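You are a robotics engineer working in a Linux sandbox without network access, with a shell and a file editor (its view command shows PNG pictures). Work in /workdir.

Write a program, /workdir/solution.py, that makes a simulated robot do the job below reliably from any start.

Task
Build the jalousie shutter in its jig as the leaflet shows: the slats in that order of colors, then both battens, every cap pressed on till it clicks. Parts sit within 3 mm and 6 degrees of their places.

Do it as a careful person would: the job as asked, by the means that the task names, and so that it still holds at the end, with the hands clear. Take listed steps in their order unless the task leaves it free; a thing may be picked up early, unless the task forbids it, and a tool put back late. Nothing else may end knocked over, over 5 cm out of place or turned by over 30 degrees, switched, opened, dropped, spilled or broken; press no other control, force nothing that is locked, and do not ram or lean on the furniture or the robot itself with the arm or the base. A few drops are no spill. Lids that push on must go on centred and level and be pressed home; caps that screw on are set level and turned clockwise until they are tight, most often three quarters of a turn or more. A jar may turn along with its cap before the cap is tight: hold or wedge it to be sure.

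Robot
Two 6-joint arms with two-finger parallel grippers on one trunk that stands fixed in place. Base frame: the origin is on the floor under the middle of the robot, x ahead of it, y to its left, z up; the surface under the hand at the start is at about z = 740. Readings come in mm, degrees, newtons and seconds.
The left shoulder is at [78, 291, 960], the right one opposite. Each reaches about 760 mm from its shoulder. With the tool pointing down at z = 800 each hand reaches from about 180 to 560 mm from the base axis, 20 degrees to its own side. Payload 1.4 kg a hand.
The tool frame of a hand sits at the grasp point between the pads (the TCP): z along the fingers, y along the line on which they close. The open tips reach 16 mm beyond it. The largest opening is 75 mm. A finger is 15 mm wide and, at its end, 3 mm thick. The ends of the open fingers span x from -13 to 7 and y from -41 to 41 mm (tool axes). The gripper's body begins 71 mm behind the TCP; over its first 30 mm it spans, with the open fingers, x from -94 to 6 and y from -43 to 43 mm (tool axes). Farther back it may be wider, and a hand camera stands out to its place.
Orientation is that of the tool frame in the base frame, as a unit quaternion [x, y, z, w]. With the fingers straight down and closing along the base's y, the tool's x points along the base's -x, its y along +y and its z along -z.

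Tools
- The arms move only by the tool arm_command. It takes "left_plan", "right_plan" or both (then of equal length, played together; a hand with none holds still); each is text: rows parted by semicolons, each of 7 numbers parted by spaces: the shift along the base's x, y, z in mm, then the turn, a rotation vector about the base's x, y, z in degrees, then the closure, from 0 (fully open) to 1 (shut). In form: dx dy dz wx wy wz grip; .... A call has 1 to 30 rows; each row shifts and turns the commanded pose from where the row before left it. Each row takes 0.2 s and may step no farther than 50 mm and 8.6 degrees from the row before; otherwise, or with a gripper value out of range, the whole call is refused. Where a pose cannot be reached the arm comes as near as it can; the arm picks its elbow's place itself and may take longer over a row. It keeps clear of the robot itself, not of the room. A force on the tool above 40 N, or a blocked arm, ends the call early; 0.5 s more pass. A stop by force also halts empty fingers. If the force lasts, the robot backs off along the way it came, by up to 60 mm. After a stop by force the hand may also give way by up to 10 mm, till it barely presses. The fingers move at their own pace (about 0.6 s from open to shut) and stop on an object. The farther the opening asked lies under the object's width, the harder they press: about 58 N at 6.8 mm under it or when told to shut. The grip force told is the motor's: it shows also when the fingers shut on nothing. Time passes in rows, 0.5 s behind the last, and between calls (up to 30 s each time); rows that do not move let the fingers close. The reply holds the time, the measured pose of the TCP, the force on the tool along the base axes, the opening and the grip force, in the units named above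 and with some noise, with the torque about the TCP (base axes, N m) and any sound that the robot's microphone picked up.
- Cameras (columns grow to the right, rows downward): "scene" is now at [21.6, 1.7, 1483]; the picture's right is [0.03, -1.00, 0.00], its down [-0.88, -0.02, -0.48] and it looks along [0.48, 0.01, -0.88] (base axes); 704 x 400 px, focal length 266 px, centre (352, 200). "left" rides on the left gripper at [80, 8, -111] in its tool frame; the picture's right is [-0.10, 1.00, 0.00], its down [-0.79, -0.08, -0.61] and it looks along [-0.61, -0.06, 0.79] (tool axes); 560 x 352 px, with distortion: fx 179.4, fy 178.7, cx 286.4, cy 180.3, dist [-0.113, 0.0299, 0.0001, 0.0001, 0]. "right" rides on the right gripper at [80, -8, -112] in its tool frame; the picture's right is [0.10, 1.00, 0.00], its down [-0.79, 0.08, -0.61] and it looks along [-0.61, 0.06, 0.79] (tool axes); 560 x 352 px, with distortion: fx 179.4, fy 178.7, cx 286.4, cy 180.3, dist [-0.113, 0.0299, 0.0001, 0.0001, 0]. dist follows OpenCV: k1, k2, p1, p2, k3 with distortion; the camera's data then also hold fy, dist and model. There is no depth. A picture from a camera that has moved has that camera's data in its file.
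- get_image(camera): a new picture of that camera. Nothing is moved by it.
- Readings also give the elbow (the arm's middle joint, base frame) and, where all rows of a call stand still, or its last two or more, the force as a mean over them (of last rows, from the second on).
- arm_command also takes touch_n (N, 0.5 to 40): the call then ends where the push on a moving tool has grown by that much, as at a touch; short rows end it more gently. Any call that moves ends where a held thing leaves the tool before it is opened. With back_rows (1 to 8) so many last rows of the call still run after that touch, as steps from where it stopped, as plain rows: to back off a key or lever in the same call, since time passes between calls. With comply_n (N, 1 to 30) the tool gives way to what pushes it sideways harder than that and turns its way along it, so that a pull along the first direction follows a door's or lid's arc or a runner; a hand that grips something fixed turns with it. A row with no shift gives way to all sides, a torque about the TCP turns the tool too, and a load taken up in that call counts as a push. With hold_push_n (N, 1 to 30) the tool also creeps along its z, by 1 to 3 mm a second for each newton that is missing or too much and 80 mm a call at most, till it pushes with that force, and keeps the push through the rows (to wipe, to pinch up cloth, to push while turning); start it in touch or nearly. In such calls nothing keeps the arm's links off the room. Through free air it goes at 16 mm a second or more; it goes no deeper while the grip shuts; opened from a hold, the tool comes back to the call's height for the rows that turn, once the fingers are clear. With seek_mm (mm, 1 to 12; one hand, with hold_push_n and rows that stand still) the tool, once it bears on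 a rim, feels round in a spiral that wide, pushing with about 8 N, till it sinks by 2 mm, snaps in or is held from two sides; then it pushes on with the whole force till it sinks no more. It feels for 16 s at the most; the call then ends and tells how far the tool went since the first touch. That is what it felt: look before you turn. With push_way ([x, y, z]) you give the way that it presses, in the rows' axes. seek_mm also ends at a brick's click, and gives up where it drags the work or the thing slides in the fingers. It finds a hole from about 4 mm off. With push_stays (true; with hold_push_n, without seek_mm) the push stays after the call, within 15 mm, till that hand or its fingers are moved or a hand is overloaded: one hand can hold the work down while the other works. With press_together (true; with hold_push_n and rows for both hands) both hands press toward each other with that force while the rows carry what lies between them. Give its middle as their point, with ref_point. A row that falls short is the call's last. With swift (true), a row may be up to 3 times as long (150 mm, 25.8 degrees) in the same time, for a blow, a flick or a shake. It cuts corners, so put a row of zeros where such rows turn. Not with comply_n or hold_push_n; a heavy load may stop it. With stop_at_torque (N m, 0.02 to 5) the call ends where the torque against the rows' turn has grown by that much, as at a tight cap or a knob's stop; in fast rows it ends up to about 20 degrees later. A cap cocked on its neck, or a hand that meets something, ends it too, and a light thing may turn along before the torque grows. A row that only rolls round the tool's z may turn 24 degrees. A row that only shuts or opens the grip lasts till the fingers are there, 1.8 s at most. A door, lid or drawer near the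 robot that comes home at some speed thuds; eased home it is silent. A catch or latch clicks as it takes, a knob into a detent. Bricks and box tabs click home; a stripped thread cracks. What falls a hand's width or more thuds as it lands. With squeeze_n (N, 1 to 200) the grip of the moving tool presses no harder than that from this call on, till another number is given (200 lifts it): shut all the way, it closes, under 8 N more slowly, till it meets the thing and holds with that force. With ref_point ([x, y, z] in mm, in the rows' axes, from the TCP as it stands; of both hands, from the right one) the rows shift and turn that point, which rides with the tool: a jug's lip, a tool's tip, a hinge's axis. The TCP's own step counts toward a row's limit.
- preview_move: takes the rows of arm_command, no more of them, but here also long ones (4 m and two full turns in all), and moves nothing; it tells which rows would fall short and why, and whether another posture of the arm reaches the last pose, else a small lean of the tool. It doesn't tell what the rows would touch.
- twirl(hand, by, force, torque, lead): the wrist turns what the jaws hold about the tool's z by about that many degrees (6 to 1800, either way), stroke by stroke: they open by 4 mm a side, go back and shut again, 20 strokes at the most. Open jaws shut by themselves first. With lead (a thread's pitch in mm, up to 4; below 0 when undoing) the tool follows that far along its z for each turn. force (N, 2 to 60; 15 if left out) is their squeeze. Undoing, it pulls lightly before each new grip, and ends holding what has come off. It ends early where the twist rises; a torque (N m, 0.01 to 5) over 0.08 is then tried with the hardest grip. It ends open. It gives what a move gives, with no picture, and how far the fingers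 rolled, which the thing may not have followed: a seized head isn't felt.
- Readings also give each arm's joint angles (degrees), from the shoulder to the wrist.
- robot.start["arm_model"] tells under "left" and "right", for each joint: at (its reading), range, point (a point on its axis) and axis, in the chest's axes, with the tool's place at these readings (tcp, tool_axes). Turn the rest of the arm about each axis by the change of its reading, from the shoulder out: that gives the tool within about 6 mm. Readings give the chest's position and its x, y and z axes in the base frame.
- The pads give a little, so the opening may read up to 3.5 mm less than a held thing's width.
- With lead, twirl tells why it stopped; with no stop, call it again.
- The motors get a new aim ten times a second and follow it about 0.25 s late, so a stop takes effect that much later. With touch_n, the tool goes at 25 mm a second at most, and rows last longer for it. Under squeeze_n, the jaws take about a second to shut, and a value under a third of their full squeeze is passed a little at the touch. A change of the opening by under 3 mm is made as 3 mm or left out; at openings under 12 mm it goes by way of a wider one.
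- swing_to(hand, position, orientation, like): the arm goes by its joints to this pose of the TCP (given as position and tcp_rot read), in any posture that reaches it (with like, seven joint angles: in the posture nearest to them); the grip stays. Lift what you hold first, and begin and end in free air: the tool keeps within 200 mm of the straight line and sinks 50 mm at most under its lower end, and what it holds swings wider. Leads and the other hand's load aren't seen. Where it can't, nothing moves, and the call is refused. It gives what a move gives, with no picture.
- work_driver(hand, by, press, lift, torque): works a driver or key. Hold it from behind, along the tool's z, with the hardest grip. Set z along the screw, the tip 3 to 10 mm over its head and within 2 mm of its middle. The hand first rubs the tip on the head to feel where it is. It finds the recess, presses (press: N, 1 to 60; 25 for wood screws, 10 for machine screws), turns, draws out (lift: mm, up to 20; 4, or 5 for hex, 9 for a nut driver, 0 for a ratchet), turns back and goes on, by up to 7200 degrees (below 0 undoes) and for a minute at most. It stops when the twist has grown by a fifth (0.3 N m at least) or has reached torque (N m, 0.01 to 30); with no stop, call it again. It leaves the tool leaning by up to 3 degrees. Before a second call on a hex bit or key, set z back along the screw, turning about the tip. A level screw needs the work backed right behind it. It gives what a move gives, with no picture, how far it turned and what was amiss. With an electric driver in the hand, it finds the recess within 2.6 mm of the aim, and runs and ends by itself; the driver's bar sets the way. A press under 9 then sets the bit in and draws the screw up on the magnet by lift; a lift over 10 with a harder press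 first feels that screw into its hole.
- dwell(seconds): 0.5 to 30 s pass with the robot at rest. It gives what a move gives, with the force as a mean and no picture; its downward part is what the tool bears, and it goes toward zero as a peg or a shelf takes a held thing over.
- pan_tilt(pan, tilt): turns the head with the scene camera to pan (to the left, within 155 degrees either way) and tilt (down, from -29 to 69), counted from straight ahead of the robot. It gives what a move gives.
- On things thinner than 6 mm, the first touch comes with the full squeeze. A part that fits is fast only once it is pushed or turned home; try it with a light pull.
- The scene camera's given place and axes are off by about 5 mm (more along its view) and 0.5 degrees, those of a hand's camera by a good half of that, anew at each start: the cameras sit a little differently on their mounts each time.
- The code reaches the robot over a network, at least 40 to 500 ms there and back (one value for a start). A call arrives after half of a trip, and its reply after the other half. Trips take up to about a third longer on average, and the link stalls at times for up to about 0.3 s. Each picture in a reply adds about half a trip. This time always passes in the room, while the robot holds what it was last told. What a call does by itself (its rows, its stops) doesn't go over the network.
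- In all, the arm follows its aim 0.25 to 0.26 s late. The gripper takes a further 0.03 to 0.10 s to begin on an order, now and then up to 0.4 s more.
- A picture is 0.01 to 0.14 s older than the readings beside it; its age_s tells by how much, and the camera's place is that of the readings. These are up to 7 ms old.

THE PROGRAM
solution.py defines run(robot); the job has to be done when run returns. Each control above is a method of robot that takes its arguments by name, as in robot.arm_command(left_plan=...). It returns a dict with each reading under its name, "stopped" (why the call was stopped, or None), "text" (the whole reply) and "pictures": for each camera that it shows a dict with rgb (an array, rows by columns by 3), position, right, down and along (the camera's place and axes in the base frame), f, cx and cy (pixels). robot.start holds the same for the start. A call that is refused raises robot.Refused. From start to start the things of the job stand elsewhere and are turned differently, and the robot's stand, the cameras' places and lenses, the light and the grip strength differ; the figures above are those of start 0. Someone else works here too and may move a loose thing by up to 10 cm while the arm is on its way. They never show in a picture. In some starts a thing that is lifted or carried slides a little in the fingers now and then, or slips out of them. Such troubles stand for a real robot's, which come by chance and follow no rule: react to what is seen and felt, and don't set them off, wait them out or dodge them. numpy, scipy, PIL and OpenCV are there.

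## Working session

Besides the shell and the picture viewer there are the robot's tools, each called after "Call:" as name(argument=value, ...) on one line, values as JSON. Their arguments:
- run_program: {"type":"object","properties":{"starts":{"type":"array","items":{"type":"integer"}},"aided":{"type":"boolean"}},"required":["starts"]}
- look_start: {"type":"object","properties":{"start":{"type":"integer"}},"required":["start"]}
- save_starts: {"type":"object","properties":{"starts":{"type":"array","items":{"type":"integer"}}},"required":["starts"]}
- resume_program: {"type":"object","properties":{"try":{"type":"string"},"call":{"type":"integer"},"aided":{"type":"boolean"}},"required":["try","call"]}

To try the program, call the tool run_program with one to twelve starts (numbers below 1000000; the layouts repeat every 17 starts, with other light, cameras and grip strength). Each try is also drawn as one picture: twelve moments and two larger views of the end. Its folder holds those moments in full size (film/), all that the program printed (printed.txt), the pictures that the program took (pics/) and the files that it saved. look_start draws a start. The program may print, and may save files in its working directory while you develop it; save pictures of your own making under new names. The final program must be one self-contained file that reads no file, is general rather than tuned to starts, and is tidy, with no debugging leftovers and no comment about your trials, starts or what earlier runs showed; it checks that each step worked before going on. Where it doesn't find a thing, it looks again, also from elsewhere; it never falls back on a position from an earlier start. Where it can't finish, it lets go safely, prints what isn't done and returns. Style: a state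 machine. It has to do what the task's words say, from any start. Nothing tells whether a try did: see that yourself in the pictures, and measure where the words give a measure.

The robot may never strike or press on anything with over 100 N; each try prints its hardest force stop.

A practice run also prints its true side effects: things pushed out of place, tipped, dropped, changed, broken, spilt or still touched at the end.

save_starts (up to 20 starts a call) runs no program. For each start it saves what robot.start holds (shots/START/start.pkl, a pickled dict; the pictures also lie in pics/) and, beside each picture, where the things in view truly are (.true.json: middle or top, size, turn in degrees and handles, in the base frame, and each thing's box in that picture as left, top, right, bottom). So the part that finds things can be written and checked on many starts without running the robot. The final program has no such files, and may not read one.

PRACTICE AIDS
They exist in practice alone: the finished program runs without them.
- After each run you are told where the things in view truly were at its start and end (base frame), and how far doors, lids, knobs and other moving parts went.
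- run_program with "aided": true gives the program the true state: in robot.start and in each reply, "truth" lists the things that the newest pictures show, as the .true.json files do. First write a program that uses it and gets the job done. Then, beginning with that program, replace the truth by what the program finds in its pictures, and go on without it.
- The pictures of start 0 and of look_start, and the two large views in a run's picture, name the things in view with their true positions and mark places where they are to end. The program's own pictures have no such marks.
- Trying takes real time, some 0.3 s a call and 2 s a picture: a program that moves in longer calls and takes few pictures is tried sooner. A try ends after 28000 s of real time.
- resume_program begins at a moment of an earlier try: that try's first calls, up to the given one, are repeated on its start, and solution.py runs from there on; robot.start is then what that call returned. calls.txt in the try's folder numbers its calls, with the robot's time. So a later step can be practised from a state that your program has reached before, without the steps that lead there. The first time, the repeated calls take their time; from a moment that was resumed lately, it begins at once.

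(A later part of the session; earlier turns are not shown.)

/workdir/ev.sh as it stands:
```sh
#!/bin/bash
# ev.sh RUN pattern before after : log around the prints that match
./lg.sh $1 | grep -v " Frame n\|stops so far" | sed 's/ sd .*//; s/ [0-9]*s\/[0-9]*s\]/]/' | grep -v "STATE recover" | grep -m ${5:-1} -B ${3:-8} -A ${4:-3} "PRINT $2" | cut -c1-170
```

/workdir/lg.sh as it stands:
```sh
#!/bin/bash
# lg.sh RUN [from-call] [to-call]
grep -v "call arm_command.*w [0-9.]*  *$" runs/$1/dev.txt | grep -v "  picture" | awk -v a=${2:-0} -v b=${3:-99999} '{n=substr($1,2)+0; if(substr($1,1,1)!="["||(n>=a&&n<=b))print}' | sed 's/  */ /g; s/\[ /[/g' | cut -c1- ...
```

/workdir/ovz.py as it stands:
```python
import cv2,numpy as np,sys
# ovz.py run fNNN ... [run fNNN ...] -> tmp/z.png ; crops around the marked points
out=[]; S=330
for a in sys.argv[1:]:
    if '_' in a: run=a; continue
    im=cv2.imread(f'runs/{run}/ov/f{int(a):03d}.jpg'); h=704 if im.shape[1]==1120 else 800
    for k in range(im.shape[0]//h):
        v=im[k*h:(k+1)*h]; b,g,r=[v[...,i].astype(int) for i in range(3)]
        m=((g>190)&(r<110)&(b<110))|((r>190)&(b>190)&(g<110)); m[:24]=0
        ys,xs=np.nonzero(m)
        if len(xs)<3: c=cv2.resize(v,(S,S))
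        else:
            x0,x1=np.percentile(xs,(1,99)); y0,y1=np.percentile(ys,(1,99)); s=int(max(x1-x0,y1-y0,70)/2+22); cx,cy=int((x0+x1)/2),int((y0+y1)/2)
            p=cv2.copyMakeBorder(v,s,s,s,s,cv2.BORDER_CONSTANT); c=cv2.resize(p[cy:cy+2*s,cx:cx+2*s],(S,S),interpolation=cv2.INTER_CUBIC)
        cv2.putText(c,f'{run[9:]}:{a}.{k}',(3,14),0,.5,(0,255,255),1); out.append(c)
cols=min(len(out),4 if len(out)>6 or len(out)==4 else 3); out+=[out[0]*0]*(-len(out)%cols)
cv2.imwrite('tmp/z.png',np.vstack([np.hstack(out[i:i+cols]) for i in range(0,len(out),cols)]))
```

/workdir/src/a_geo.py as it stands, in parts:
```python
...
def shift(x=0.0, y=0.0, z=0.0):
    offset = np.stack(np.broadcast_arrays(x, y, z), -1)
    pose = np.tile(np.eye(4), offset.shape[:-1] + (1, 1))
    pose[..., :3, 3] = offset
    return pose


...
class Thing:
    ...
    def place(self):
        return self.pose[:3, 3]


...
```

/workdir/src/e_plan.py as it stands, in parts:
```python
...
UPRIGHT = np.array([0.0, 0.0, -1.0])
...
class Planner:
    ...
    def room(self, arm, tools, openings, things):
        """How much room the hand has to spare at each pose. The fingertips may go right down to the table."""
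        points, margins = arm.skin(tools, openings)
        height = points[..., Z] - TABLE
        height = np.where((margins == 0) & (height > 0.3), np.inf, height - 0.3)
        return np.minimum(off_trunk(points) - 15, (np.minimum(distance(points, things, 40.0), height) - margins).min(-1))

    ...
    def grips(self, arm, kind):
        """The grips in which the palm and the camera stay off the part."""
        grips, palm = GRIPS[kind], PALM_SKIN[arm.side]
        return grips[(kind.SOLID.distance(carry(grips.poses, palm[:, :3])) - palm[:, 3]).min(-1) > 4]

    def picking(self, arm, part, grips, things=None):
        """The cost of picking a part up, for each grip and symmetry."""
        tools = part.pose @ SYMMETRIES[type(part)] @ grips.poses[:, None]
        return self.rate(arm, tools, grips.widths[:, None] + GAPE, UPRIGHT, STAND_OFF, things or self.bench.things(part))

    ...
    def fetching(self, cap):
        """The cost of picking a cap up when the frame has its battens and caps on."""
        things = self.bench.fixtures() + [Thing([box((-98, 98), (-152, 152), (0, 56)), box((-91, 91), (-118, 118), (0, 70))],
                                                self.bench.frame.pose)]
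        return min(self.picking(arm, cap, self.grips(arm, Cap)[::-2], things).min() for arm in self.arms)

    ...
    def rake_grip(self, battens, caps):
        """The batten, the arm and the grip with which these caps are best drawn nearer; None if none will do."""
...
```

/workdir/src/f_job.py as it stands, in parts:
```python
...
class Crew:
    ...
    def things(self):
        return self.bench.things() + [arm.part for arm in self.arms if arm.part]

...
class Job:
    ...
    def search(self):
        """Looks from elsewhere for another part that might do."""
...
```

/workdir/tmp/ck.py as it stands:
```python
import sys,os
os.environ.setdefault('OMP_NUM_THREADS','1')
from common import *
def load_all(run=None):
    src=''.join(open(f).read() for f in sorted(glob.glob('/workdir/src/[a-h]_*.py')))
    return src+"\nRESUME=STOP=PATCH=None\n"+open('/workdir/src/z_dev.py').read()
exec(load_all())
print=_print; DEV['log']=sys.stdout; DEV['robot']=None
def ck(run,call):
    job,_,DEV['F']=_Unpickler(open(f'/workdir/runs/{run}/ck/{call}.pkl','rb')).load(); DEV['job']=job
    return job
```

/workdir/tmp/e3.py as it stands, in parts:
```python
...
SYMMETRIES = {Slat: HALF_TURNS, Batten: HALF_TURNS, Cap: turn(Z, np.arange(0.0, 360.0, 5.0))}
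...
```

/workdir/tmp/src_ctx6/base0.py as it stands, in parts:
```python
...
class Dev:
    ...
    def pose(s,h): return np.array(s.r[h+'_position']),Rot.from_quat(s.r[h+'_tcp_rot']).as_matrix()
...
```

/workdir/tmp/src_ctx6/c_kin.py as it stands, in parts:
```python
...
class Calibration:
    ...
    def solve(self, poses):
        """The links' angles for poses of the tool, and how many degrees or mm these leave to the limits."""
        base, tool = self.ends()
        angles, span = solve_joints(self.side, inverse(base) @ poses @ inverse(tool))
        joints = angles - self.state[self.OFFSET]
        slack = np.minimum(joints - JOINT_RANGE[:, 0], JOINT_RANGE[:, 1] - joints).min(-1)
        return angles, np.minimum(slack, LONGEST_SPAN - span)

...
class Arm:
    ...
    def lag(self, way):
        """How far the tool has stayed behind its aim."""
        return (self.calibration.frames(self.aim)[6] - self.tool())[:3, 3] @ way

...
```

Call:
run_program(starts=[1,3,6,7,9,2,4,5], aided=true)

```text
start 1: the program ran to its end; ended at 1361 s after 531 calls; force stops 0; side effects: none; picture: runs/019_start1/film.png
truly, at the start (base frame, mm): blue slat middle [455.0, 443.0, 771.0], turned -69.0 degrees; yellow slat middle [397.0, 592.0, 771.0], turned -69.0 degrees; red slat middle [441.0, 480.0, 771.0], turned -69.0 degrees; yellow slat middle [470.0, 405.0, 771.0], turned -69.0 degrees; blue slat middle [412.0, 554.0, 771.0], turned -69.0 degrees; red slat middle [426.0, 517.0, 771.0], turned -69.0 degrees; green batten middle [620.0, -46.0, 744.0], turned -2.0 degrees; green batten middle [630.0, -134.0, 744.0], turned -176.0 degrees; brass dome cap middle [497.0, -248.0, 747.0], turned -2.0 degrees; brass dome cap middle [540.0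, -219.0, 747.0], turned 98.0 degrees; brass dome cap middle [614.0, -216.0, 747.0], turned 29.0 degrees; brass dome cap middle [444.0, -236.0, 747.0], turned 10.0 degrees; shutter frame middle [545.0, 180.0, 773.0], turned -90.0 degrees; slat holder middle [434.0, 498.0, 751.0], turned -69.0 degrees; yellow fork post middle [600.0, -625.0, 835.0], turned -90.0 degrees; yellow fork post middle [600.0, -685.0, 835.0], turned -90.0 degrees
truly, at the end (base frame, mm): blue slat middle [545.0, 270.0, 765.0], turned -90.0 degrees; yellow slat middle [546.0, 162.0, 765.0], turned -90.0 degrees; red slat middle [546.0, 198.0, 765.0], turned -90.0 degrees; yellow slat middle [545.0, 234.0, 765.0], turned -90.0 degrees; blue slat middle [545.0, 126.0, 765.0], turned -90.0 degrees; red slat middle [545.0, 90.0, 765.0], turned -90.0 degrees; green batten middle [463.0, 178.0, 792.0], turned 90.0 degrees; green batten middle [628.0, 179.0, 792.0], turned 90.0 degrees; brass dome cap middle [628.0, 289.0, 803.0], turned 28.0 degrees; brass dome cap middle [463.0, 69.0, 803.0], turned 152.0 degrees; brass dome cap middle [463.0, 289.0, 803.0], turned -176.0 degrees; brass dome cap middle [628.0, 69.0, 803.0], turned 40.0 degrees; slat holder middle [434.0, 498.0, 751.0], turned -69.0 degrees; yellow fork post middle [600.0, -625.0, 835.0], turned -90.0 degrees; yellow fork post middle [600.0, -685.0, 835.0], turned -90.0 degrees; post holder middle [600.0, -715.0, 758.0], turned -90.0 degrees
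present: the hand has no room with the part as it sits
pick: stopped in row 5 (right hand): the held thing left the tool; the commanded pose is now the measured one
press: cap 4 does not go over its pin
the shutter is built
real 2022 s, robot 1361 s, calls 531

start 3: the program ran to its end; ended at 1491 s after 545 calls; force stops 0; side effects: none; picture: runs/019_start3/film.png
truly, at the start (base frame, mm): blue slat middle [446.0, 404.0, 771.0], turned -101.0 degrees; yellow slat middle [476.0, 561.0, 771.0], turned -101.0 degrees; red slat middle [454.0, 443.0, 771.0], turned -101.0 degrees; yellow slat middle [439.0, 364.0, 771.0], turned -101.0 degrees; blue slat middle [468.0, 522.0, 771.0], turned -101.0 degrees; red slat middle [461.0, 482.0, 771.0], turned -101.0 degrees; green batten middle [628.0, -76.0, 744.0], turned 3.0 degrees; green batten middle [535.0, -160.0, 744.0], turned -2.0 degrees; brass dome cap middle [547.0, -259.0, 747.0], turned 142.0 degrees; brass dome cap middle [773.0, -267.0, 747.0], turned 26.0 degrees; brass dome cap middle [328.0, -125.0, 747.0], turned -122.0 degrees; brass dome cap middle [767.0, -178.0, 747.0], turned 177.0 degrees; shutter frame middle [595.0, 130.0, 773.0], turned -90.0 degrees; slat holder middle [457.0, 463.0, 751.0], turned -101.0 degrees
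truly, at the end (base frame, mm): blue slat middle [594.0, 221.0, 765.0], turned -90.0 degrees; yellow slat middle [595.0, 113.0, 765.0], turned -90.0 degrees; red slat middle [594.0, 149.0, 765.0], turned -90.0 degrees; yellow slat middle [596.0, 185.0, 765.0], turned -90.0 degrees; blue slat middle [595.0, 77.0, 765.0], turned -90.0 degrees; red slat middle [595.0, 41.0, 765.0], turned -90.0 degrees; green batten middle [512.0, 130.0, 792.0], turned 90.0 degrees; green batten middle [678.0, 130.0, 792.0], turned 90.0 degrees; brass dome cap middle [677.0, 240.0, 803.0], turned -174.0 degrees; brass dome cap middle [512.0, 20.0, 803.0], turned 28.0 degrees; brass dome cap middle [677.0, 20.0, 803.0], turned -55.0 degrees; brass dome cap middle [512.0, 240.0, 803.0], turned -147.0 degrees; slat holder middle [456.0, 463.0, 751.0], turned -101.0 degrees
insert: the near batten does not go in
press: cap 4 does not go over its pin
press: cap 4 does not click
the shutter is built
real 2070 s, robot 1490 s, calls 545

start 6: the program ran to its end; ended at 2163 s after 719 calls; force stops 0; side effects: none; picture: runs/019_start6/film.png
truly, at the start (base frame, mm): blue slat middle [503.0, 231.0, 771.0], turned -79.0 degrees; yellow slat middle [473.0, 388.0, 771.0], turned -79.0 degrees; red slat middle [495.0, 271.0, 771.0], turned -79.0 degrees; yellow slat middle [511.0, 192.0, 771.0], turned -79.0 degrees; blue slat middle [480.0, 349.0, 771.0], turned -79.0 degrees; red slat middle [488.0, 310.0, 771.0], turned -79.0 degrees; green batten middle [609.0, -254.0, 744.0], turned 0.0 degrees; green batten middle [536.0, -315.0, 744.0], turned -1.0 degrees; brass dome cap middle [418.0, -389.0, 747.0], turned 72.0 degrees; brass dome cap middle [401.0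, -101.0, 747.0], turned 85.0 degrees; brass dome cap middle [522.0, -388.0, 747.0], turned 58.0 degrees; shutter frame middle [545.0, -20.0, 773.0], turned -90.0 degrees; slat holder middle [492.0, 290.0, 751.0], turned -79.0 degrees
truly, at the end (base frame, mm): blue slat middle [545.0, -73.0, 765.0], turned 90.0 degrees; yellow slat middle [545.0, 35.0, 765.0], turned -90.0 degrees; red slat middle [545.0, -109.0, 765.0], turned 90.0 degrees; yellow slat middle [545.0, -37.0, 765.0], turned -90.0 degrees; blue slat middle [545.0, 71.0, 765.0], turned -90.0 degrees; red slat middle [546.0, -1.0, 765.0], turned -90.0 degrees; green batten middle [463.0, -20.0, 792.0], turned 90.0 degrees; green batten middle [628.0, -21.0, 792.0], turned 90.0 degrees; brass dome cap middle [463.0, -130.0, 803.0], turned 175.0 degrees; brass dome cap middle [720.0, -121.0, 747.0], turned -16.0 degrees; brass dome cap middle [628.0, -130.0, 803.0], turned 113.0 degrees; slat holder middle [492.0, 290.0, 751.0], turned -79.0 degrees
pick: the part is not where it was seen
present: the hand has no room with the part as it sits
choose: no grip brings a part to cap 4
search: no part for cap 4 is in sight
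choose: no grip brings a part to cap 4
search: no part for cap 4 is in sight
pick: the part is not where it was seen
not done: cap 4
real 2584 s, robot 2163 s, calls 719

start 7: the program ran to its end; ended at 1596 s after 613 calls; force stops 0; side effects: none; picture: runs/019_start7/film.png
truly, at the start (base frame, mm): blue slat middle [391.0, 206.0, 771.0], turned -127.0 degrees; yellow slat middle [488.0, 333.0, 771.0], turned -127.0 degrees; red slat middle [416.0, 237.0, 771.0], turned -127.0 degrees; yellow slat middle [367.0, 174.0, 771.0], turned -127.0 degrees; blue slat middle [464.0, 301.0, 771.0], turned -127.0 degrees; red slat middle [440.0, 269.0, 771.0], turned -127.0 degrees; green batten middle [587.0, -317.0, 744.0], turned -5.0 degrees; green batten middle [441.0, -448.0, 744.0], turned -9.0 degrees; brass dome cap middle [460.0, -564.0, 747.0], turned 65.0 degrees; brass dome cap middle [671.0, -414.0, 747.0], turned -39.0 degrees; slat holder middle [428.0, 253.0, 751.0], turned -127.0 degrees; shutter frame middle [595.0, -70.0, 773.0], turned -90.0 degrees
truly, at the end (base frame, mm): blue slat middle [597.0, 21.0, 765.0], turned 90.0 degrees; yellow slat middle [596.0, -87.0, 765.0], turned 90.0 degrees; red slat middle [596.0, -51.0, 765.0], turned -90.0 degrees; yellow slat middle [596.0, -15.0, 765.0], turned -90.0 degrees; blue slat middle [596.0, -123.0, 765.0], turned 90.0 degrees; red slat middle [596.0, -159.0, 765.0], turned 90.0 degrees; green batten middle [678.0, -69.0, 792.0], turned 90.0 degrees; green batten middle [513.0, -70.0, 792.0], turned 90.0 degrees; brass dome cap middle [678.0, 40.0, 803.0], turned 91.0 degrees; brass dome cap middle [513.0, 41.0, 803.0], turned 147.0 degrees; brass dome cap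 middle [678.0, -180.0, 803.0], turned -14.0 degrees; brass dome cap middle [513.0, -179.0, 803.0], turned 133.0 degrees; slat holder middle [427.0, 253.0, 751.0], turned -127.0 degrees
press: cap 4 does not go over its pin
press: cap 4 does not click
press: cap 4 does not go over its pin
the shutter is built
real 2336 s, robot 1596 s, calls 613

start 9: the program ran to its end; ended at 1558 s after 579 calls; force stops 0; side effects: none; picture: runs/019_start9/film.png
truly, at the start (base frame, mm): blue slat middle [461.0, 226.0, 771.0], turned -109.0 degrees; yellow slat middle [513.0, 377.0, 771.0], turned -109.0 degrees; red slat middle [474.0, 264.0, 771.0], turned -109.0 degrees; yellow slat middle [448.0, 188.0, 771.0], turned -109.0 degrees; blue slat middle [500.0, 339.0, 771.0], turned -109.0 degrees; red slat middle [487.0, 301.0, 771.0], turned -109.0 degrees; green batten middle [454.0, -53.0, 744.0], turned -92.0 degrees; green batten middle [697.0, -294.0, 744.0], turned 6.0 degrees; brass dome cap middle [573.0, -478.0, 747.0], turned -127.0 degrees; brass dome cap middle [492.0, -270.0, 747.0], turned -147.0 degrees; brass dome cap middle [756.0, -379.0, 747.0], turned 20.0 degrees; slat holder middle [481.0, 283.0, 751.0], turned -109.0 degrees
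truly, at the end (base frame, mm): blue slat middle [645.0, 71.0, 765.0], turned 90.0 degrees; yellow slat middle [646.0, -37.0, 765.0], turned 90.0 degrees; red slat middle [646.0, -109.0, 765.0], turned -90.0 degrees; yellow slat middle [646.0, 35.0, 765.0], turned -90.0 degrees; blue slat middle [645.0, -73.0, 765.0], turned 90.0 degrees; red slat middle [645.0, -1.0, 765.0], turned 90.0 degrees; green batten middle [728.0, -21.0, 792.0], turned -90.0 degrees; green batten middle [563.0, -19.0, 792.0], turned 90.0 degrees; brass dome cap middle [728.0, 90.0, 803.0], turned -120.0 degrees; brass dome cap middle [728.0, -130.0, 803.0], turned -83.0 degrees; brass dome cap middle [563.0, 90.0, 803.0], turned 61.0 degrees; slat holder middle [481.0, 283.0, 751.0], turned -109.0 degrees
insert: the far batten does not go in
press: cap 2 does not go over its pin
the shutter is built
real 2255 s, robot 1558 s, calls 579

start 2: the program ran to its end; ended at 1366 s after 540 calls; force stops 0; side effects: none; picture: runs/019_start2/film.png
truly, at the start (base frame, mm): blue slat middle [484.0, 327.0, 771.0], turned -101.0 degrees; yellow slat middle [513.0, 484.0, 771.0], turned -101.0 degrees; red slat middle [491.0, 366.0, 771.0], turned -101.0 degrees; yellow slat middle [477.0, 288.0, 771.0], turned -101.0 degrees; blue slat middle [506.0, 445.0, 771.0], turned -101.0 degrees; red slat middle [499.0, 405.0, 771.0], turned -101.0 degrees; green batten middle [540.0, -298.0, 744.0], turned 171.0 degrees; green batten middle [673.0, -221.0, 744.0], turned -180.0 degrees; brass dome cap middle [412.0, -204.0, 747.0], turned 105.0 degrees; brass dome cap middle [616.0, -389.0, 747.0], turned -56.0 degrees; brass dome cap middle [353.0, -80.0, 747.0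], turned -165.0 degrees; brass dome cap middle [433.0, -139.0, 747.0], turned -177.0 degrees; shutter frame middle [545.0, 80.0, 773.0], turned -90.0 degrees; slat holder middle [495.0, 386.0, 751.0], turned -101.0 degrees
truly, at the end (base frame, mm): blue slat middle [543.0, 170.0, 765.0], turned -90.0 degrees; yellow slat middle [544.0, 62.0, 765.0], turned 90.0 degrees; red slat middle [544.0, 98.0, 765.0], turned -90.0 degrees; yellow slat middle [544.0, 134.0, 765.0], turned -90.0 degrees; blue slat middle [544.0, 26.0, 765.0], turned -90.0 degrees; red slat middle [544.0, -10.0, 765.0], turned 90.0 degrees; green batten middle [627.0, 79.0, 792.0], turned -90.0 degrees; green batten middle [462.0, 80.0, 792.0], turned -90.0 degrees; brass dome cap middle [462.0, 189.0, 803.0], turned 92.0 degrees; brass dome cap middle [627.0, -31.0, 803.0], turned -33.0 degrees; brass dome cap middle [627.0, 189.0, 803.0], turned -82.0 degrees; brass dome cap middle [462.0, -31.0, 803.0], turned 140.0 degrees; slat holder middle [495.0, 386.0, 751.0], turned -101.0 degrees; yellow fork post middle [600.0, -725.0, 835.0], turned -90.0 degrees; yellow fork post middle [600.0, -785.0, 835.0], turned -90.0 degrees
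present: the hand has no room with the part as it sits
insert: the part is not seen in the hand
pick: the grip missed the part and shut to 0 mm
the shutter is built
real 2037 s, robot 1366 s, calls 540

start 4: the program ran to its end; ended at 1849 s after 667 calls; force stops 0; side effects: none; picture: runs/019_start4/film.png
truly, at the start (base frame, mm): blue slat middle [423.0, 426.0, 771.0], turned -127.0 degrees; yellow slat middle [520.0, 553.0, 771.0], turned -127.0 degrees; red slat middle [447.0, 458.0, 771.0], turned -127.0 degrees; yellow slat middle [399.0, 395.0, 771.0], turned -127.0 degrees; blue slat middle [496.0, 522.0, 771.0], turned -127.0 degrees; red slat middle [472.0, 490.0, 771.0], turned -127.0 degrees; green batten middle [381.0, -308.0, 744.0], turned -178.0 degrees; green batten middle [429.0, -130.0, 744.0], turned 179.0 degrees; brass dome cap middle [628.0, -338.0, 747.0], turned -180.0 degrees; brass dome cap middle [751.0, -140.0, 747.0], turned -138.0 degrees; brass dome cap middle [574.0, -198.0, 747.0], turned -137.0 degrees; brass dome cap middle [375.0, -9.0, 747.0], turned 62.0 degrees; shutter frame middle [595.0, 130.0, 773.0], turned -90.0 degrees; slat holder middle [459.0, 474.0, 751.0], turned -127.0 degrees
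truly, at the end (base frame, mm): blue slat middle [595.0, 77.0, 765.0], turned -90.0 degrees; yellow slat middle [595.0, 113.0, 765.0], turned -90.0 degrees; red slat middle [595.0, 149.0, 765.0], turned -90.0 degrees; yellow slat middle [594.0, 185.0, 765.0], turned -90.0 degrees; blue slat middle [595.0, 221.0, 765.0], turned -90.0 degrees; red slat middle [594.0, 41.0, 765.0], turned -90.0 degrees; green batten middle [512.0, 130.0, 792.0], turned -90.0 degrees; green batten middle [677.0, 129.0, 792.0], turned 90.0 degrees; brass dome cap middle [513.0, 240.0, 803.0], turned -89.0 degrees; brass dome cap middle [513.0, 20.0, 803.0], turned -103.0 degrees; brass dome cap middle [678.0, 20.0, 803.0], turned 114.0 degrees; slat holder middle [459.0, 473.0, 751.0], turned -128.0 degrees; yellow fork post middle [650.0, -675.0, 835.0], turned -90.0 degrees
pick: stopped in row 9 (left hand): the held thing left the tool; the commanded pose is now the measured one
insert: slat 1 does not go in
insert: slat 1 does not go in
insert: the far batten does not go in
insert: the far batten does not go in
pick: the part is not where it was seen
press: cap 2 does not go over its pin
align: the part is not seen in the hand
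align: the part is not seen in the hand
present: the part is not seen in the hand
present: the hand has no room with the part as it sits
the shutter is built
real 2686 s, robot 1849 s, calls 667

start 5: the program ran to its end; ended at 1550 s after 562 calls; force stops 0; side effects: none; picture: runs/019_start5/film.png
truly, at the start (base frame, mm): blue slat middle [508.0, 323.0, 771.0], turned -77.0 degrees; yellow slat middle [471.0, 479.0, 771.0], turned -77.0 degrees; red slat middle [499.0, 362.0, 771.0], turned -77.0 degrees; yellow slat middle [517.0, 284.0, 771.0], turned -77.0 degrees; blue slat middle [481.0, 440.0, 771.0], turned -77.0 degrees; red slat middle [490.0, 401.0, 771.0], turned -77.0 degrees; green batten middle [548.0, -175.0, 744.0], turned 171.0 degrees; green batten middle [697.0, -286.0, 744.0], turned -175.0 degrees; brass dome cap middle [591.0, -397.0, 747.0], turned -122.0 degrees; brass dome cap middle [627.0, -456.0, 747.0], turned 86.0 degrees; brass dome cap middle [544.0, -408.0, 747.0], turned 21.0 degrees; brass dome cap middle [669.0, -384.0, 747.0], turned 29.0 degrees; slat holder middle [494.0, 381.0, 751.0], turned -77.0 degrees; shutter frame middle [595.0, 30.0, 773.0], turned -90.0 degrees
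truly, at the end (base frame, mm): blue slat middle [596.0, -23.0, 765.0], turned 90.0 degrees; yellow slat middle [594.0, 85.0, 765.0], turned -90.0 degrees; red slat middle [596.0, -59.0, 765.0], turned -90.0 degrees; yellow slat middle [595.0, 13.0, 765.0], turned -90.0 degrees; blue slat middle [594.0, 121.0, 765.0], turned -90.0 degrees; red slat middle [595.0, 49.0, 765.0], turned -90.0 degrees; green batten middle [678.0, 31.0, 792.0], turned -90.0 degrees; green batten middle [512.0, 30.0, 792.0], turned -90.0 degrees; brass dome cap middle [513.0, -80.0, 803.0], turned -86.0 degrees; brass dome cap middle [678.0, -80.0, 803.0], turned 123.0 degrees; brass dome cap middle [678.0, 140.0, 803.0], turned 13.0 degrees; brass dome cap middle [513.0, 140.0, 803.0], turned 68.0 degrees; slat holder middle [494.0, 381.0, 751.0], turned -77.0 degrees
insert: the far batten does not go in
pick: stopped in row 7 (right hand): the held thing left the tool; the commanded pose is now the measured one
press: cap 1 does not go over its pin
press: cap 4 does not go over its pin
press: cap 4 does not click
the shutter is built
real 2249 s, robot 1550 s, calls 562
```

```bash
cd /workdir; cp -r src tmp/src_019; grep "stock\|STATE choose\|chose\|PRINT\|STATE rake\|STATE set_down" runs/019_start6/dev.txt | sed 's/ [0-9]*s\/[0-9]*s\]/]/; s/  */ /g' | cut -c1-190 | awk 'NR<3 || NR>17' | head -34
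```

```text
[6] stock re[-56, 332, 31] ye[-72, 410, 31] bl[-64, 371, 31] re[-49, 292, 31] bl[-41, 253, 31] ye[-33, 214, 31] gr[62, -233, 4] gr[-11, -294, 5] br[-128, -367, 7] br[175, -101, 7] br[-24, -3
[46] PRINT the leaflet shows, from the right: red, blue, yellow, red, yellow, blue
[248] stock bl[-64, 371, 31] gr[61, -234, 4] gr[-9, -295, 5] br[-128, -368, 7] br[-24, -367, 7] br[-145, -81, 7] br[175, -101, 7]
[248] STATE choose slat 6 left
[248] chose left [486. 358. 771.] pad [12. 0. 14.] z [ 0.77 0. -0.64] cost [3.09]
[283] stock gr[61, -234, 4] gr[-10, -295, 5] br[-24, -367, 7] br[-128, -368, 7] br[-145, -81, 7] br[175, -101, 7]
[283] STATE choose the far batten left
[283] chose right [ 725. -115. 747.] pad [0. 0. 2.] z [ 0.79 0. -0.61] cost [41.69]
[285] PRINT pick: the part is not where it was seen
[287] stock gr[62, -234, 4] gr[-10, -295, 5] br[-24, -367, 7] br[-128, -368, 7] br[-145, -81, 7]
[287] STATE choose the far batten right
[287] chose right [ 539. -308. 744.] pad [-20. 0. 2.] z [ 0.53 0. -0.85] cost [9.51]
[334] stock gr[62, -234, 4] br[-25, -368, 7] br[-128, -369, 7] br[-145, -81, 7]
[334] STATE choose the near batten left
[334] chose right [ 611. -246. 744.] pad [0. 0. 2.] z [ 0.53 0. -0.85] cost [1.88]
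[363] stock br[-26, -367, 7] br[-129, -368, 7] br[-146, -80, 7]
[363] STATE choose cap 1 right
[363] chose right [ 523. -379. 747.] pad [0. 0. 2.] z [ 0.57 0. -0.82] cost [2.31]
[376] PRINT present: the hand has no room with the part as it sits
[401] stock br[-129, -368, 7] br[-146, -80, 7]
[401] STATE choose cap 2 right
[401] chose left [404. -93. 747.] pad [0. 0. 2.] z [ 0.64 0. -0.77] cost [2.29]
[433] stock br[-129, -368, 7]
[433] STATE choose cap 3 left
[433] chose right [ 420. -381. 747.] pad [0. 0. 2.] z [ 0.34 0. -0.94] cost [1.61]
[462] stock 
[464] stock br[174, -101, 7]
[464] STATE choose cap 4 right
[464] PRINT choose: no grip brings a part to cap 4
[497] PRINT search: no part for cap 4 is in sight
[497] stock br[174, -101, 7]
[500] stock br[173, -101, 7]
[500] STATE choose cap 4 right
[500] PRINT choose: no grip brings a part to cap 4
```

```bash
cd /workdir; ./lg.sh 019_start6 283 286 | sed 's/ [0-9]*s\/[0-9]*s\]/]/' | cut -c1-170; cat > tmp/t46.py <<'EOF'
exec(open('ck.py').read())
job=ck('019_start6',283); crew=job.crew; pl=crew.planner
cap=[c for c in crew.bench.loose if isinstance(c,Cap)][-1]
print(cap.place(), crew.bench.frame.place(), pl.fetching(cap))
for arm in crew.arms:
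    g=pl.grips(arm,Cap); c=pl.picking(arm,cap,g).min(1); print(arm.name,[(round(float(np.degrees(np.arcsin(p[0,2])))),round(float(x),1)) for p,x in zip(g.poses,c) if np.isfinite(x)])
r=pl.rake_grip([b for b in crew.bench.loose if isinstance(b,Batten)],[cap]); print(r)
EOF
cd tmp; python3 t46.py
```

```text
[283] f156 Frame n=238 share=0.99 merit=0.98 [(238, 241)] moved [3.24 0.27 0.25 -0.1 0.21 0.07] sd [2.22 3.05 2.26 0.19 0.19 0.14]
[283] stock gr[61, -234, 4] gr[-10, -295, 5] br[-24, -367, 7] br[-128, -368, 7] br[-145, -81, 7] br[175, -101, 7]
[283] STATE choose the far batten left
[283] chose right [725. -115. 747.] pad [0. 0. 2.] z [0.79 0. -0.61] cost [41.69]
[283] STATE pick the table right
[285] f157 Frame n=76 share=1.00 merit=1.00 [(16, 17), (32, 32), (27, 27)] moved [-0.46 0.08 0.64 0.05 0.06 0.03] sd [0.21 0.26 0.23 0.08 0.09 0.05]
[285] f158 Cap n=3 share=1.00 merit=1.00 [(3, 3)] moved [-0.08 0.64 0. 0. 0. -0.01] sd [2.7 1.36 1. 0.3 0.3 1.2 ]
[285] locate False [175. -101.4 7. ] truth err [0. -0.4 -0. ]
[285] PRINT pick: the part is not where it was seen
[285] STATE recover the table right
[285] STATE survey the table right
[ 724.55 -114.57  747.  ] [549.74 -12.83 740.  ] inf
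left []
right [(51, 42.8), (53, 41.7)]
None
```

```bash
cd /workdir; cat > tmp/t47.py <<'EOF'
exec(open('ck.py').read())
job=ck('019_start6',283); crew=job.crew; pl=crew.planner
cap=[c for c in crew.bench.loose if isinstance(c,Cap)][-1]; arm=crew.arms[1]; things=crew.bench.things(cap)
print(arm.calibration.state[0])
g=pl.grips(arm,Cap)
for P in g.poses[-14::2]:
    tools=cap.pose@SYMMETRIES[Cap]@P
    st=shift(*np.outer(-UPRIGHT,(0,16,40)))[:,None]@tools; st=np.concatenate([st,st[:1]@shift(z=-28)])
    slack=arm.calibration.solve(st)[1].min(0); room=pl.room(arm,st,np.full(len(tools),30.),things).min(0)
    head=np.degrees(np.arctan2(tools[:,1,2],tools[:,0,2]))
    print(round(float(np.degrees(np.arcsin(P[0,2]))),1),[(int(h),round(float(s)),round(float(r),1)) for h,s,r in zip(head,slack,room) if s>-6 and r>-8])
EOF
cd tmp; python3 t47.py; cd ..; for r in 1 2 6 4; do ./ev.sh 019_start$r "present: the hand has no room" 4 3 | cut -c1-150; echo; done
```

```text
[-2.61  4.71  2.07 -0.08 -0.26 -0.16]
30.0 []
40.0 []
46.3 []
48.8 [(20, -3, -6.1), (25, -4, 2.6)]
51.3 [(0, 1, -4.4), (20, 6, -5.7), (25, 4, -0.1), (29, 1, -0.1), (35, -3, -0.4), (-5, -3, -6.3)]
53.8 [(0, 9, -4.6), (19, 14, -5.3), (25, 12, -2.8), (29, 9, -4.1), (35, 5, -2.8), (39, 0, -2.8), (-10, -1, -6.0), (-5, 5, -6.0)]
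56.3 [(0, 17, -4.5), (20, 22, -5.1), (25, 20, -5.6), (29, 17, -5.6), (35, 12, -5.6), (39, 6, -5.6), (45, -1, -5.6), (-14, -1, -6.1), (-10, 6, -5.5), (-5, 12, -6.4)]
[275] f183 Batten n=100 share=0.62 merit=0.45 [(53, 109), (47, 53)] moved [0.04 0.13 -0.16 -0.01 -0.12 -0.08]
[275] f184 Batten n=130 share=0.82 merit=0.71 [(94, 108), (30, 51)] moved [-0.55 7.34 1.94 -0.25 -10.3 0.01]
[275] f185 Batten n=124 share=0.78 merit=0.53 [(87, 106), (28, 52)] moved [0.13 -2.45 -0.39 -0.08 -0.34 -0.11]
[275] locate True [81.5 7.2 95.8] truth err [-0.5 8.2 1.8] in berth axes [7.22 1.02 44.25 -10.24 0.18 -0.21]
[275] PRINT present: the hand has no room with the part as it sits
[275] STATE carry the far batten left
[275] STATE hand_over the far batten left
[281] f187 Batten n=108 share=0.96 merit=0.65 [(110, 112)] moved [-1.56 -0.86 4.05 2.92 9.02 -0.63]

[137] STATE carry slat 3 left
[137] STATE present slat 3 left
[141] f067 Slat n=100 share=0.88 merit=0.82 [(41, 62), (40, 51)] moved [1.98 10.68 -13.96 0.58 -10.56 -9.68]
[141] locate True [1.1 -53.3 77.1] truth err [0.1 -1.3 0.1] in berth axes [1.05 0.59 62.06 0.25 -14.07 -1.71]
[141] PRINT present: the hand has no room with the part as it sits
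[141] STATE carry slat 3 left
[141] STATE hand_over slat 3 left
[146] f069 Slat n=61 share=0.94 merit=0.91 [(61, 65)] moved [-0.44 -1.25 -0.3 1.01 0.81 1.11]

[376] f220 Cap n=23 share=0.57 merit=0.39 [(5, 21), (18, 19)] moved [-1.49 -0.73 0.77 0.07 -0.23 -0.01]
[376] f221 Cap n=25 share=0.62 merit=0.42 [(6, 22), (18, 18)] moved [-0.82 -0.45 0.73 1.64 -5.56 -0.02]
[376] f222 Cap n=26 share=0.67 merit=0.50 [(9, 22), (16, 17)] moved [-0.66 -0.37 0.72 2.18 -7.43 -0.12]
[376] locate True [82.2 -109.4 97.8] truth err [-0.8 -0.4 0.8] in berth axes [-0.35 0.63 34.81 2.25 -7.2 0.25]
[376] PRINT present: the hand has no room with the part as it sits
[377] line end left [4.62 -3.56 3.97 -0.93 -1.5 -0.26]
[377] STATE carry cap 1 right
[377] STATE present cap 1 right

[618] f410 Cap n=24 share=0.57 merit=0.39 [(10, 23), (13, 19)] moved [0.26 0.13 0.5 0.03 -0.12 -0.01]
[618] f411 Cap n=25 share=0.61 merit=0.41 [(11, 23), (13, 18)] moved [0.81 0.88 0.71 1.82 -2.13 -0.19]
[618] f412 Cap n=26 share=0.68 merit=0.46 [(12, 22), (12, 16)] moved [1.29 1.56 0.82 3.65 -3.56 -0.39]
[618] locate True [-82.6 111.1 95.6] truth err [1.4 2.1 0.6] in berth axes [0.12 1.89 32.75 3.66 -3.19 -0.45]
[618] PRINT present: the hand has no room with the part as it sits
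[618] STATE carry cap 4 right
[618] STATE relay cap 4 right
[618] STATE set_down the table right
```

```bash
cd /workdir; cat > tmp/capsum.py <<'EOF'
import re,sys
# last measure before each press/insert of caps and battens, and the outcome
for run in sys.argv[2:]:
    L=open(f'/workdir/runs/{run}/dev.txt').read().split('\n'); fits=[]; loc=''; pins=[]; settled=''
    for i,l in enumerate(L):
        l=re.sub(r' +',' ',l).replace('[ ','[')
        m=re.search(r' f(\d+) (Cap|Batten|Slat|Pin) n=\d+ share=\S+ merit=(\S+) (\[.*?\]) moved \[(.*?)\]',l)
        if 'picture' in l and (fits or pins) and loc: fits=[];pins=[];loc=''
        if m: (pins if m[2]=='Pin' else fits).append(m)
        if 'locate' in l: loc=l; keep=(fits[:],pins[:],l)
        m=re.search(r'STATE (press|insert) (.*) (\w+)$',l)
        if m and re.search(sys.argv[1],m[2]):
            out=[];lag=''
            for k in L[i+1:i+60]:
                if 'STATE' in k: break
                if 'PRINT' in k: out.append(k.split(': ')[1][-22:])
                if 'line end' in k and not lag: lag=re.sub(r' +',' ',k.split('[')[-1]).split()[:3]
            f,p,lo=keep; b=max(f,key=lambda x:float(x[3]))
            print(run[4:],m[2],m[3][0],'f'+f[0][1],'/'.join(x[3] for x in f),b[4].replace(' ',''),'pin',' '.join(x[4].replace(' ','')[1:-1] for x in p),'err',re.search(r'err (\[.*?\])',lo)[1] if 'err' in lo else '','lag',lag[2] if lag else '',*out)
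EOF
python3 tmp/capsum.py cap 019_start{1,3,7,9,4,5,2,6}
```

```text
start1 cap 1 l f264 0.61 [(17,24),(13,18)] pin (15,15) (14,15) err [0.6 0.5 0.5] lag 1.14
start1 cap 2 l f282 0.83 [(16,19),(20,20)] pin (11,12) (16,17) err [0.3 1.2 1. ] lag 1.7
start1 cap 3 r f301 0.68 [(15,20),(11,16)] pin (9,10) (7,8) err [-0.1 0.7 -0.1] lag 1.58
start1 cap 4 l f326 0.42/0.48/0.48 [(15,19),(5,11)] pin (14,17) (2,4) err [-0. 1.5 1. ] lag 8.01 es not go over its pin
start1 cap 4 l f337 0.54/0.53/0.53 [(18,22),(7,13)] pin (15,15) (3,5) err [-0.3 1.1 0.1] lag 0.83
start3 cap 1 l f229 0.90 [(20,22),(18,18)] pin (13,15) (16,17) err [0.1 -0.2 -0.1] lag 1.09
start3 cap 2 l f253 0.83 [(20,23),(18,20)] pin (9,10) (7,8) err [0.6 0.5 0.6] lag 1.13
start3 cap 3 r f268 0.68 [(16,22),(15,20)] pin (13,17) (15,15) err [0.6 0.6 0.6] lag 1.55
start3 cap 4 r f282 0.60 [(15,25),(17,21)] pin (8,12) (8,8) err [-0.3 -0.8 -0.2] lag 5.93 es not go over its pin
start3 cap 4 r f292 0.63 [(10,21),(21,21)] pin (11,11) (9,10) err [0.1 -1.8 -0.1] lag 2.87 cap 4 does not click
start3 cap 4 r f302 0.38/0.38/0.47 [(6,19),(15,19)] pin (11,13) (11,11) err [1.4 0.4 0.2] lag 2.4
start7 cap 1 r f244 0.76 [(15,22),(17,18)] pin (9,13) (7,8) err [-0.6 -0. 0.9] lag 2.43
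start7 cap 2 r f258 0.59 [(15,21),(15,18)] pin (9,9) (11,12) err [-0. 0.2 0.1] lag 1.78
start7 cap 3 r f272 0.48/0.50/0.50 [(16,20),(7,14)] pin (9,12) (8,8) err [-0.6 0.4 1. ] lag 1.29
start7 cap 4 r f293 0.86 [(20,22),(17,18)] pin (17,17) (17,17) err [0.5 0.8 0.1] lag 6.09 es not go over its pin
start7 cap 4 r f302 0.58 [(12,24),(17,19)] pin (11,16) (17,17) err [-0.8 -0.8 0.5] lag 2.53 cap 4 does not click
start7 cap 4 r f322 0.22/0.53/0.62 [(17,22),(14,23)] pin (10,10) (14,15) err [0.9 0.1 -0.1] lag 5.94 es not go over its pin
start7 cap 4 l f339 0.44/0.47/0.43 [(15,15),(5,17)] pin (16,16) (7,10) err [-1.1 -0.7 1.5] lag 6.28 es not go over its pin
start7 cap 4 l f358 0.71 [(20,24),(14,17)] pin (13,15) (6,8) err [-0. -0.6 -0.3] lag 1.34
start9 cap 1 r f288 0.82 [(20,20),(15,19)] pin (16,17) (13,17) err [0.6 -0.6 0.1] lag 1.94
start9 cap 2 l f309 0.35/0.43/0.59 [(1,8),(18,20)] pin (10,10) (12,15) err [-0.4 0.3 0.2] lag 8.64 es not go over its pin
start9 cap 2 l f320 0.41/0.42/0.48 [(12,19)] pin (10,11)  err [-1.6 0.2 -0. ] lag 3.63
start9 cap 3 r f335 0.43/0.44/0.49 [(23,25),(7,17)] pin (12,14) (7,7) err [0.4 -0.5 -1. ] lag 1.04
start9 cap 4 r f349 0.59 [(14,21),(14,19)] pin (8,9) (9,11) err [-0.7 -0.8 0.4] lag 1.37
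start4 cap 1 l f327 0.59 [(9,14),(18,19)] pin (13,13) (17,17) err [0.3 0.4 0.9] lag 2.04
start4 cap 2 l f343 0.55 [(11,19),(15,18)] pin (17,17) (13,15) err [0.5 0.5 1.3] lag 5.77 es not go over its pin
start4 cap 2 l f363 0.49/0.49/0.47 [(6,22),(15,18)] pin (13,15) (9,10) err [-0.2 0.7 0.5] lag 1.61
start4 cap 3 r f395 0.58 [(15,23),(14,16)] pin (15,15) (6,7) err [0.4 0.1 0.6] lag 2.56
start4 cap 4 l f443 0.58 [(23,23),(7,14)] pin (14,15) (6,8) err [0.3 0.4 -0.1] lag 1.3
start5 cap 1 r f248 0.70 [(15,21),(17,20)] pin (14,15) (13,14) err [-0.2 -0.6 -0.1] lag 5.55 es not go over its pin
start5 cap 1 r f261 0.79 [(19,23),(18,20)] pin (16,17) (11,12) err [0.4 -0.5 0.4] lag 1.7
start5 cap 2 l f281 0.67 [(16,22),(16,17)] pin (16,17) (16,17) err [0.5 -1.1 -0. ] lag 1.6
start5 cap 3 r f295 0.44/0.53/0.52 [(18,24),(11,20)] pin (10,15) (8,10) err [-0. -0.7 -0.1] lag 1.31
start5 cap 4 r f321 0.38/0.43/0.43 [(5,16),(15,17)] pin (12,15) (9,10) err [-1.1 -2.3 2. ] lag 6.15 es not go over its pin
start5 cap 4 r f343 0.33/0.46/0.48 [(15,26),(10,10)] pin (17,17) (11,12) err [8.1 8.3 -2.4] lag -0.31 cap 4 does not click
start5 cap 4 r f355 0.66 [(15,22),(14,16)] pin (14,15) (8,9) err [0.1 -0.9 0.7] lag 1.83
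start2 cap 1 r f220 0.67 [(11,18),(16,18)] pin (10,11) (11,12) err [0.9 0.5 0.1] lag 1.86
start2 cap 2 l f236 0.88 [(22,23),(16,18)] pin (17,17) (8,10) err [1.3 0.1 -0.2] lag 1.25
start2 cap 3 r f251 0.44/0.43/0.45 [(18,26),(8,14)] pin (15,15) (5,6) err [0.6 0.5 -0.2] lag 1.34
start2 cap 4 l f265 0.66 [(18,21),(16,19)] pin (7,8) (6,7) err [0.5 1. 0.3] lag 1.56
start6 cap 1 r f231 0.72 [(16,22),(13,15)] pin (13,17) (8,9) err [-0.5 0.2 0.5] lag 2.22
start6 cap 2 l f245 0.89 [(18,22),(17,20)] pin (12,12) (8,10) err [-0.7 -0. 0.2] lag 1.43
start6 cap 3 r f259 0.39/0.40/0.42 [(13,20),(7,13)] pin (9,15) (3,6) err [0.2 -0.5 0.1] lag 1.71
```

```bash
cd /workdir; for r in 3 7; do grep -B9 -A22 -m1 "PRINT press: cap 4 does not click" runs/019_start$r/dev.txt | grep -v "picture\|Frame\|Pin n\|STATE" | sed 's/ [0-9]*s\/[0-9]*s\]/]/; s/  */ /g; s/ sd .*//' | cut -c1-150; echo; done; python3 ovz.py 019_start3 292 297 019_start7 302 308 019_start5 321 343
```

```text
[515] call arm_command right 7 F [-3.9, -3.6, 2.4] w 14.2 
[515] settled right [ 0.33 -0.2 -0.36 -0.22 -0.09 -0.1 ] q [ 48. 66. 68. -25. 82. -3.]
[516] call arm_command right 13 F [-9.4, -10.5, 6.0] w 14.2 
[516] line end right [ 1.19 0.38 2.87 0.17 -0.42 0.06]
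[517] call arm_command right 4 F [-0.1, -0.9, 9.5] w 14.2 
[518] call arm_command right 3 F [-5.1, -6.6, 15.8] w 14.2 
[519] call arm_command right 3 F [-2.8, -2.6, 18.4] w 14.2 
[520] call arm_command right 5 F [-9.6, -9.3, 2.9] w 14.2 
[520] PRINT press: cap 4 does not click
[521] call arm_command right 10 F [-11.3, -11.8, 1.4] w 14.2 
[521] line end right [ 0.45 -2.12 -1.85 -0.38 0.11 -0.21]
[522] call arm_command left 17 F [0.6, -0.5, -2.5] w 74.7 
[523] call arm_command right 8 F [8.7, 11.4, -3.0] w 14.2 
[524] call arm_command left 18 F [-0.1, 1.0, 3.6] w 74.7 
[526] f297 Cap n=28 share=0.65 merit=0.48 [(15, 23), (13, 20)] moved [ 0.59 1.14 -0.3 -0.27 0.41 -0. ]
[526] f298 Cap n=33 share=0.77 merit=0.58 [(18, 23), (14, 20)] moved [ 0.71 1.33 0.06 -3.98 3.86 -0.15]
[526] locate True [-81.2 111.3 96. ] truth err [0.8 0.3 1. ] in berth axes [ 1.27 1.35 32.95 -4.12 3.75 -0.22]
[527] call arm_command right 11 F [-0.7, -1.5, 3.6] w 14.2 
[528] call arm_command right 8 F [-0.7, -2.2, 2.8] w 14.2 
[528] settled right [ 0.25 -0.25 0.31 -0. -0.1 -0.09] q [ 50. 66. 67. -23. 89. 1.]

[530] call arm_command right 7 F [0.3, -0.3, 3.1] w 14.4 
[530] settled right [ 0.2 0.07 0.41 -0.04 0.05 -0.13] q [ 33. 42. 98. -13. 73. -22.]
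[531] call arm_command right 13 F [-5.3, -4.9, 8.5] w 14.4 
[531] line end right [ 0.18 1.34 2.53 -0.25 -0.52 0.39]
[532] call arm_command right 3 F [-3.2, -3.3, 14.8] w 14.4 
[533] call arm_command right 3 F [-9.3, -7.4, 19.7] w 14.4 
[534] call arm_command right 3 F [-5.2, -4.2, 23.4] w 14.4 
[535] call arm_command right 4 F [-10.4, -9.8, 8.6] w 14.4 
[535] PRINT press: cap 4 does not click
[536] call arm_command right 9 F [-0.5, 0.4, -4.6] w 14.4 
[536] line end right [-0.77 0.64 -1.51 -0.04 0.03 0. ]
[537] call arm_command left 28 F [0.5, -0.3, -3.8] w 74.9 
[538] call arm_command right 8 F [7.0, 4.4, -2.9] w 14.4 
[539] call arm_command left 21 F [-5.0, 1.5, 2.1] w 74.9 
[541] f307 Cap n=29 share=0.74 merit=0.61 [(13, 21), (16, 18)] moved [ 0.58 0.4 0.61 -0.22 0.23 0. ]
[541] locate True [-82.9 110.7 96.2] truth err [ 0.1 -0.3 1.2] in berth axes [-0.37 0.68 33.23 -0.35 0.02 -0.06]
[542] call arm_command right 9 F [0.4, 0.0, 3.5] w 14.4 
[542] settled right [-0.04 -0.65 -0.52 0.1 -0.16 0.08] q [ 36. 41. 101. -17. 84. -13.]
```

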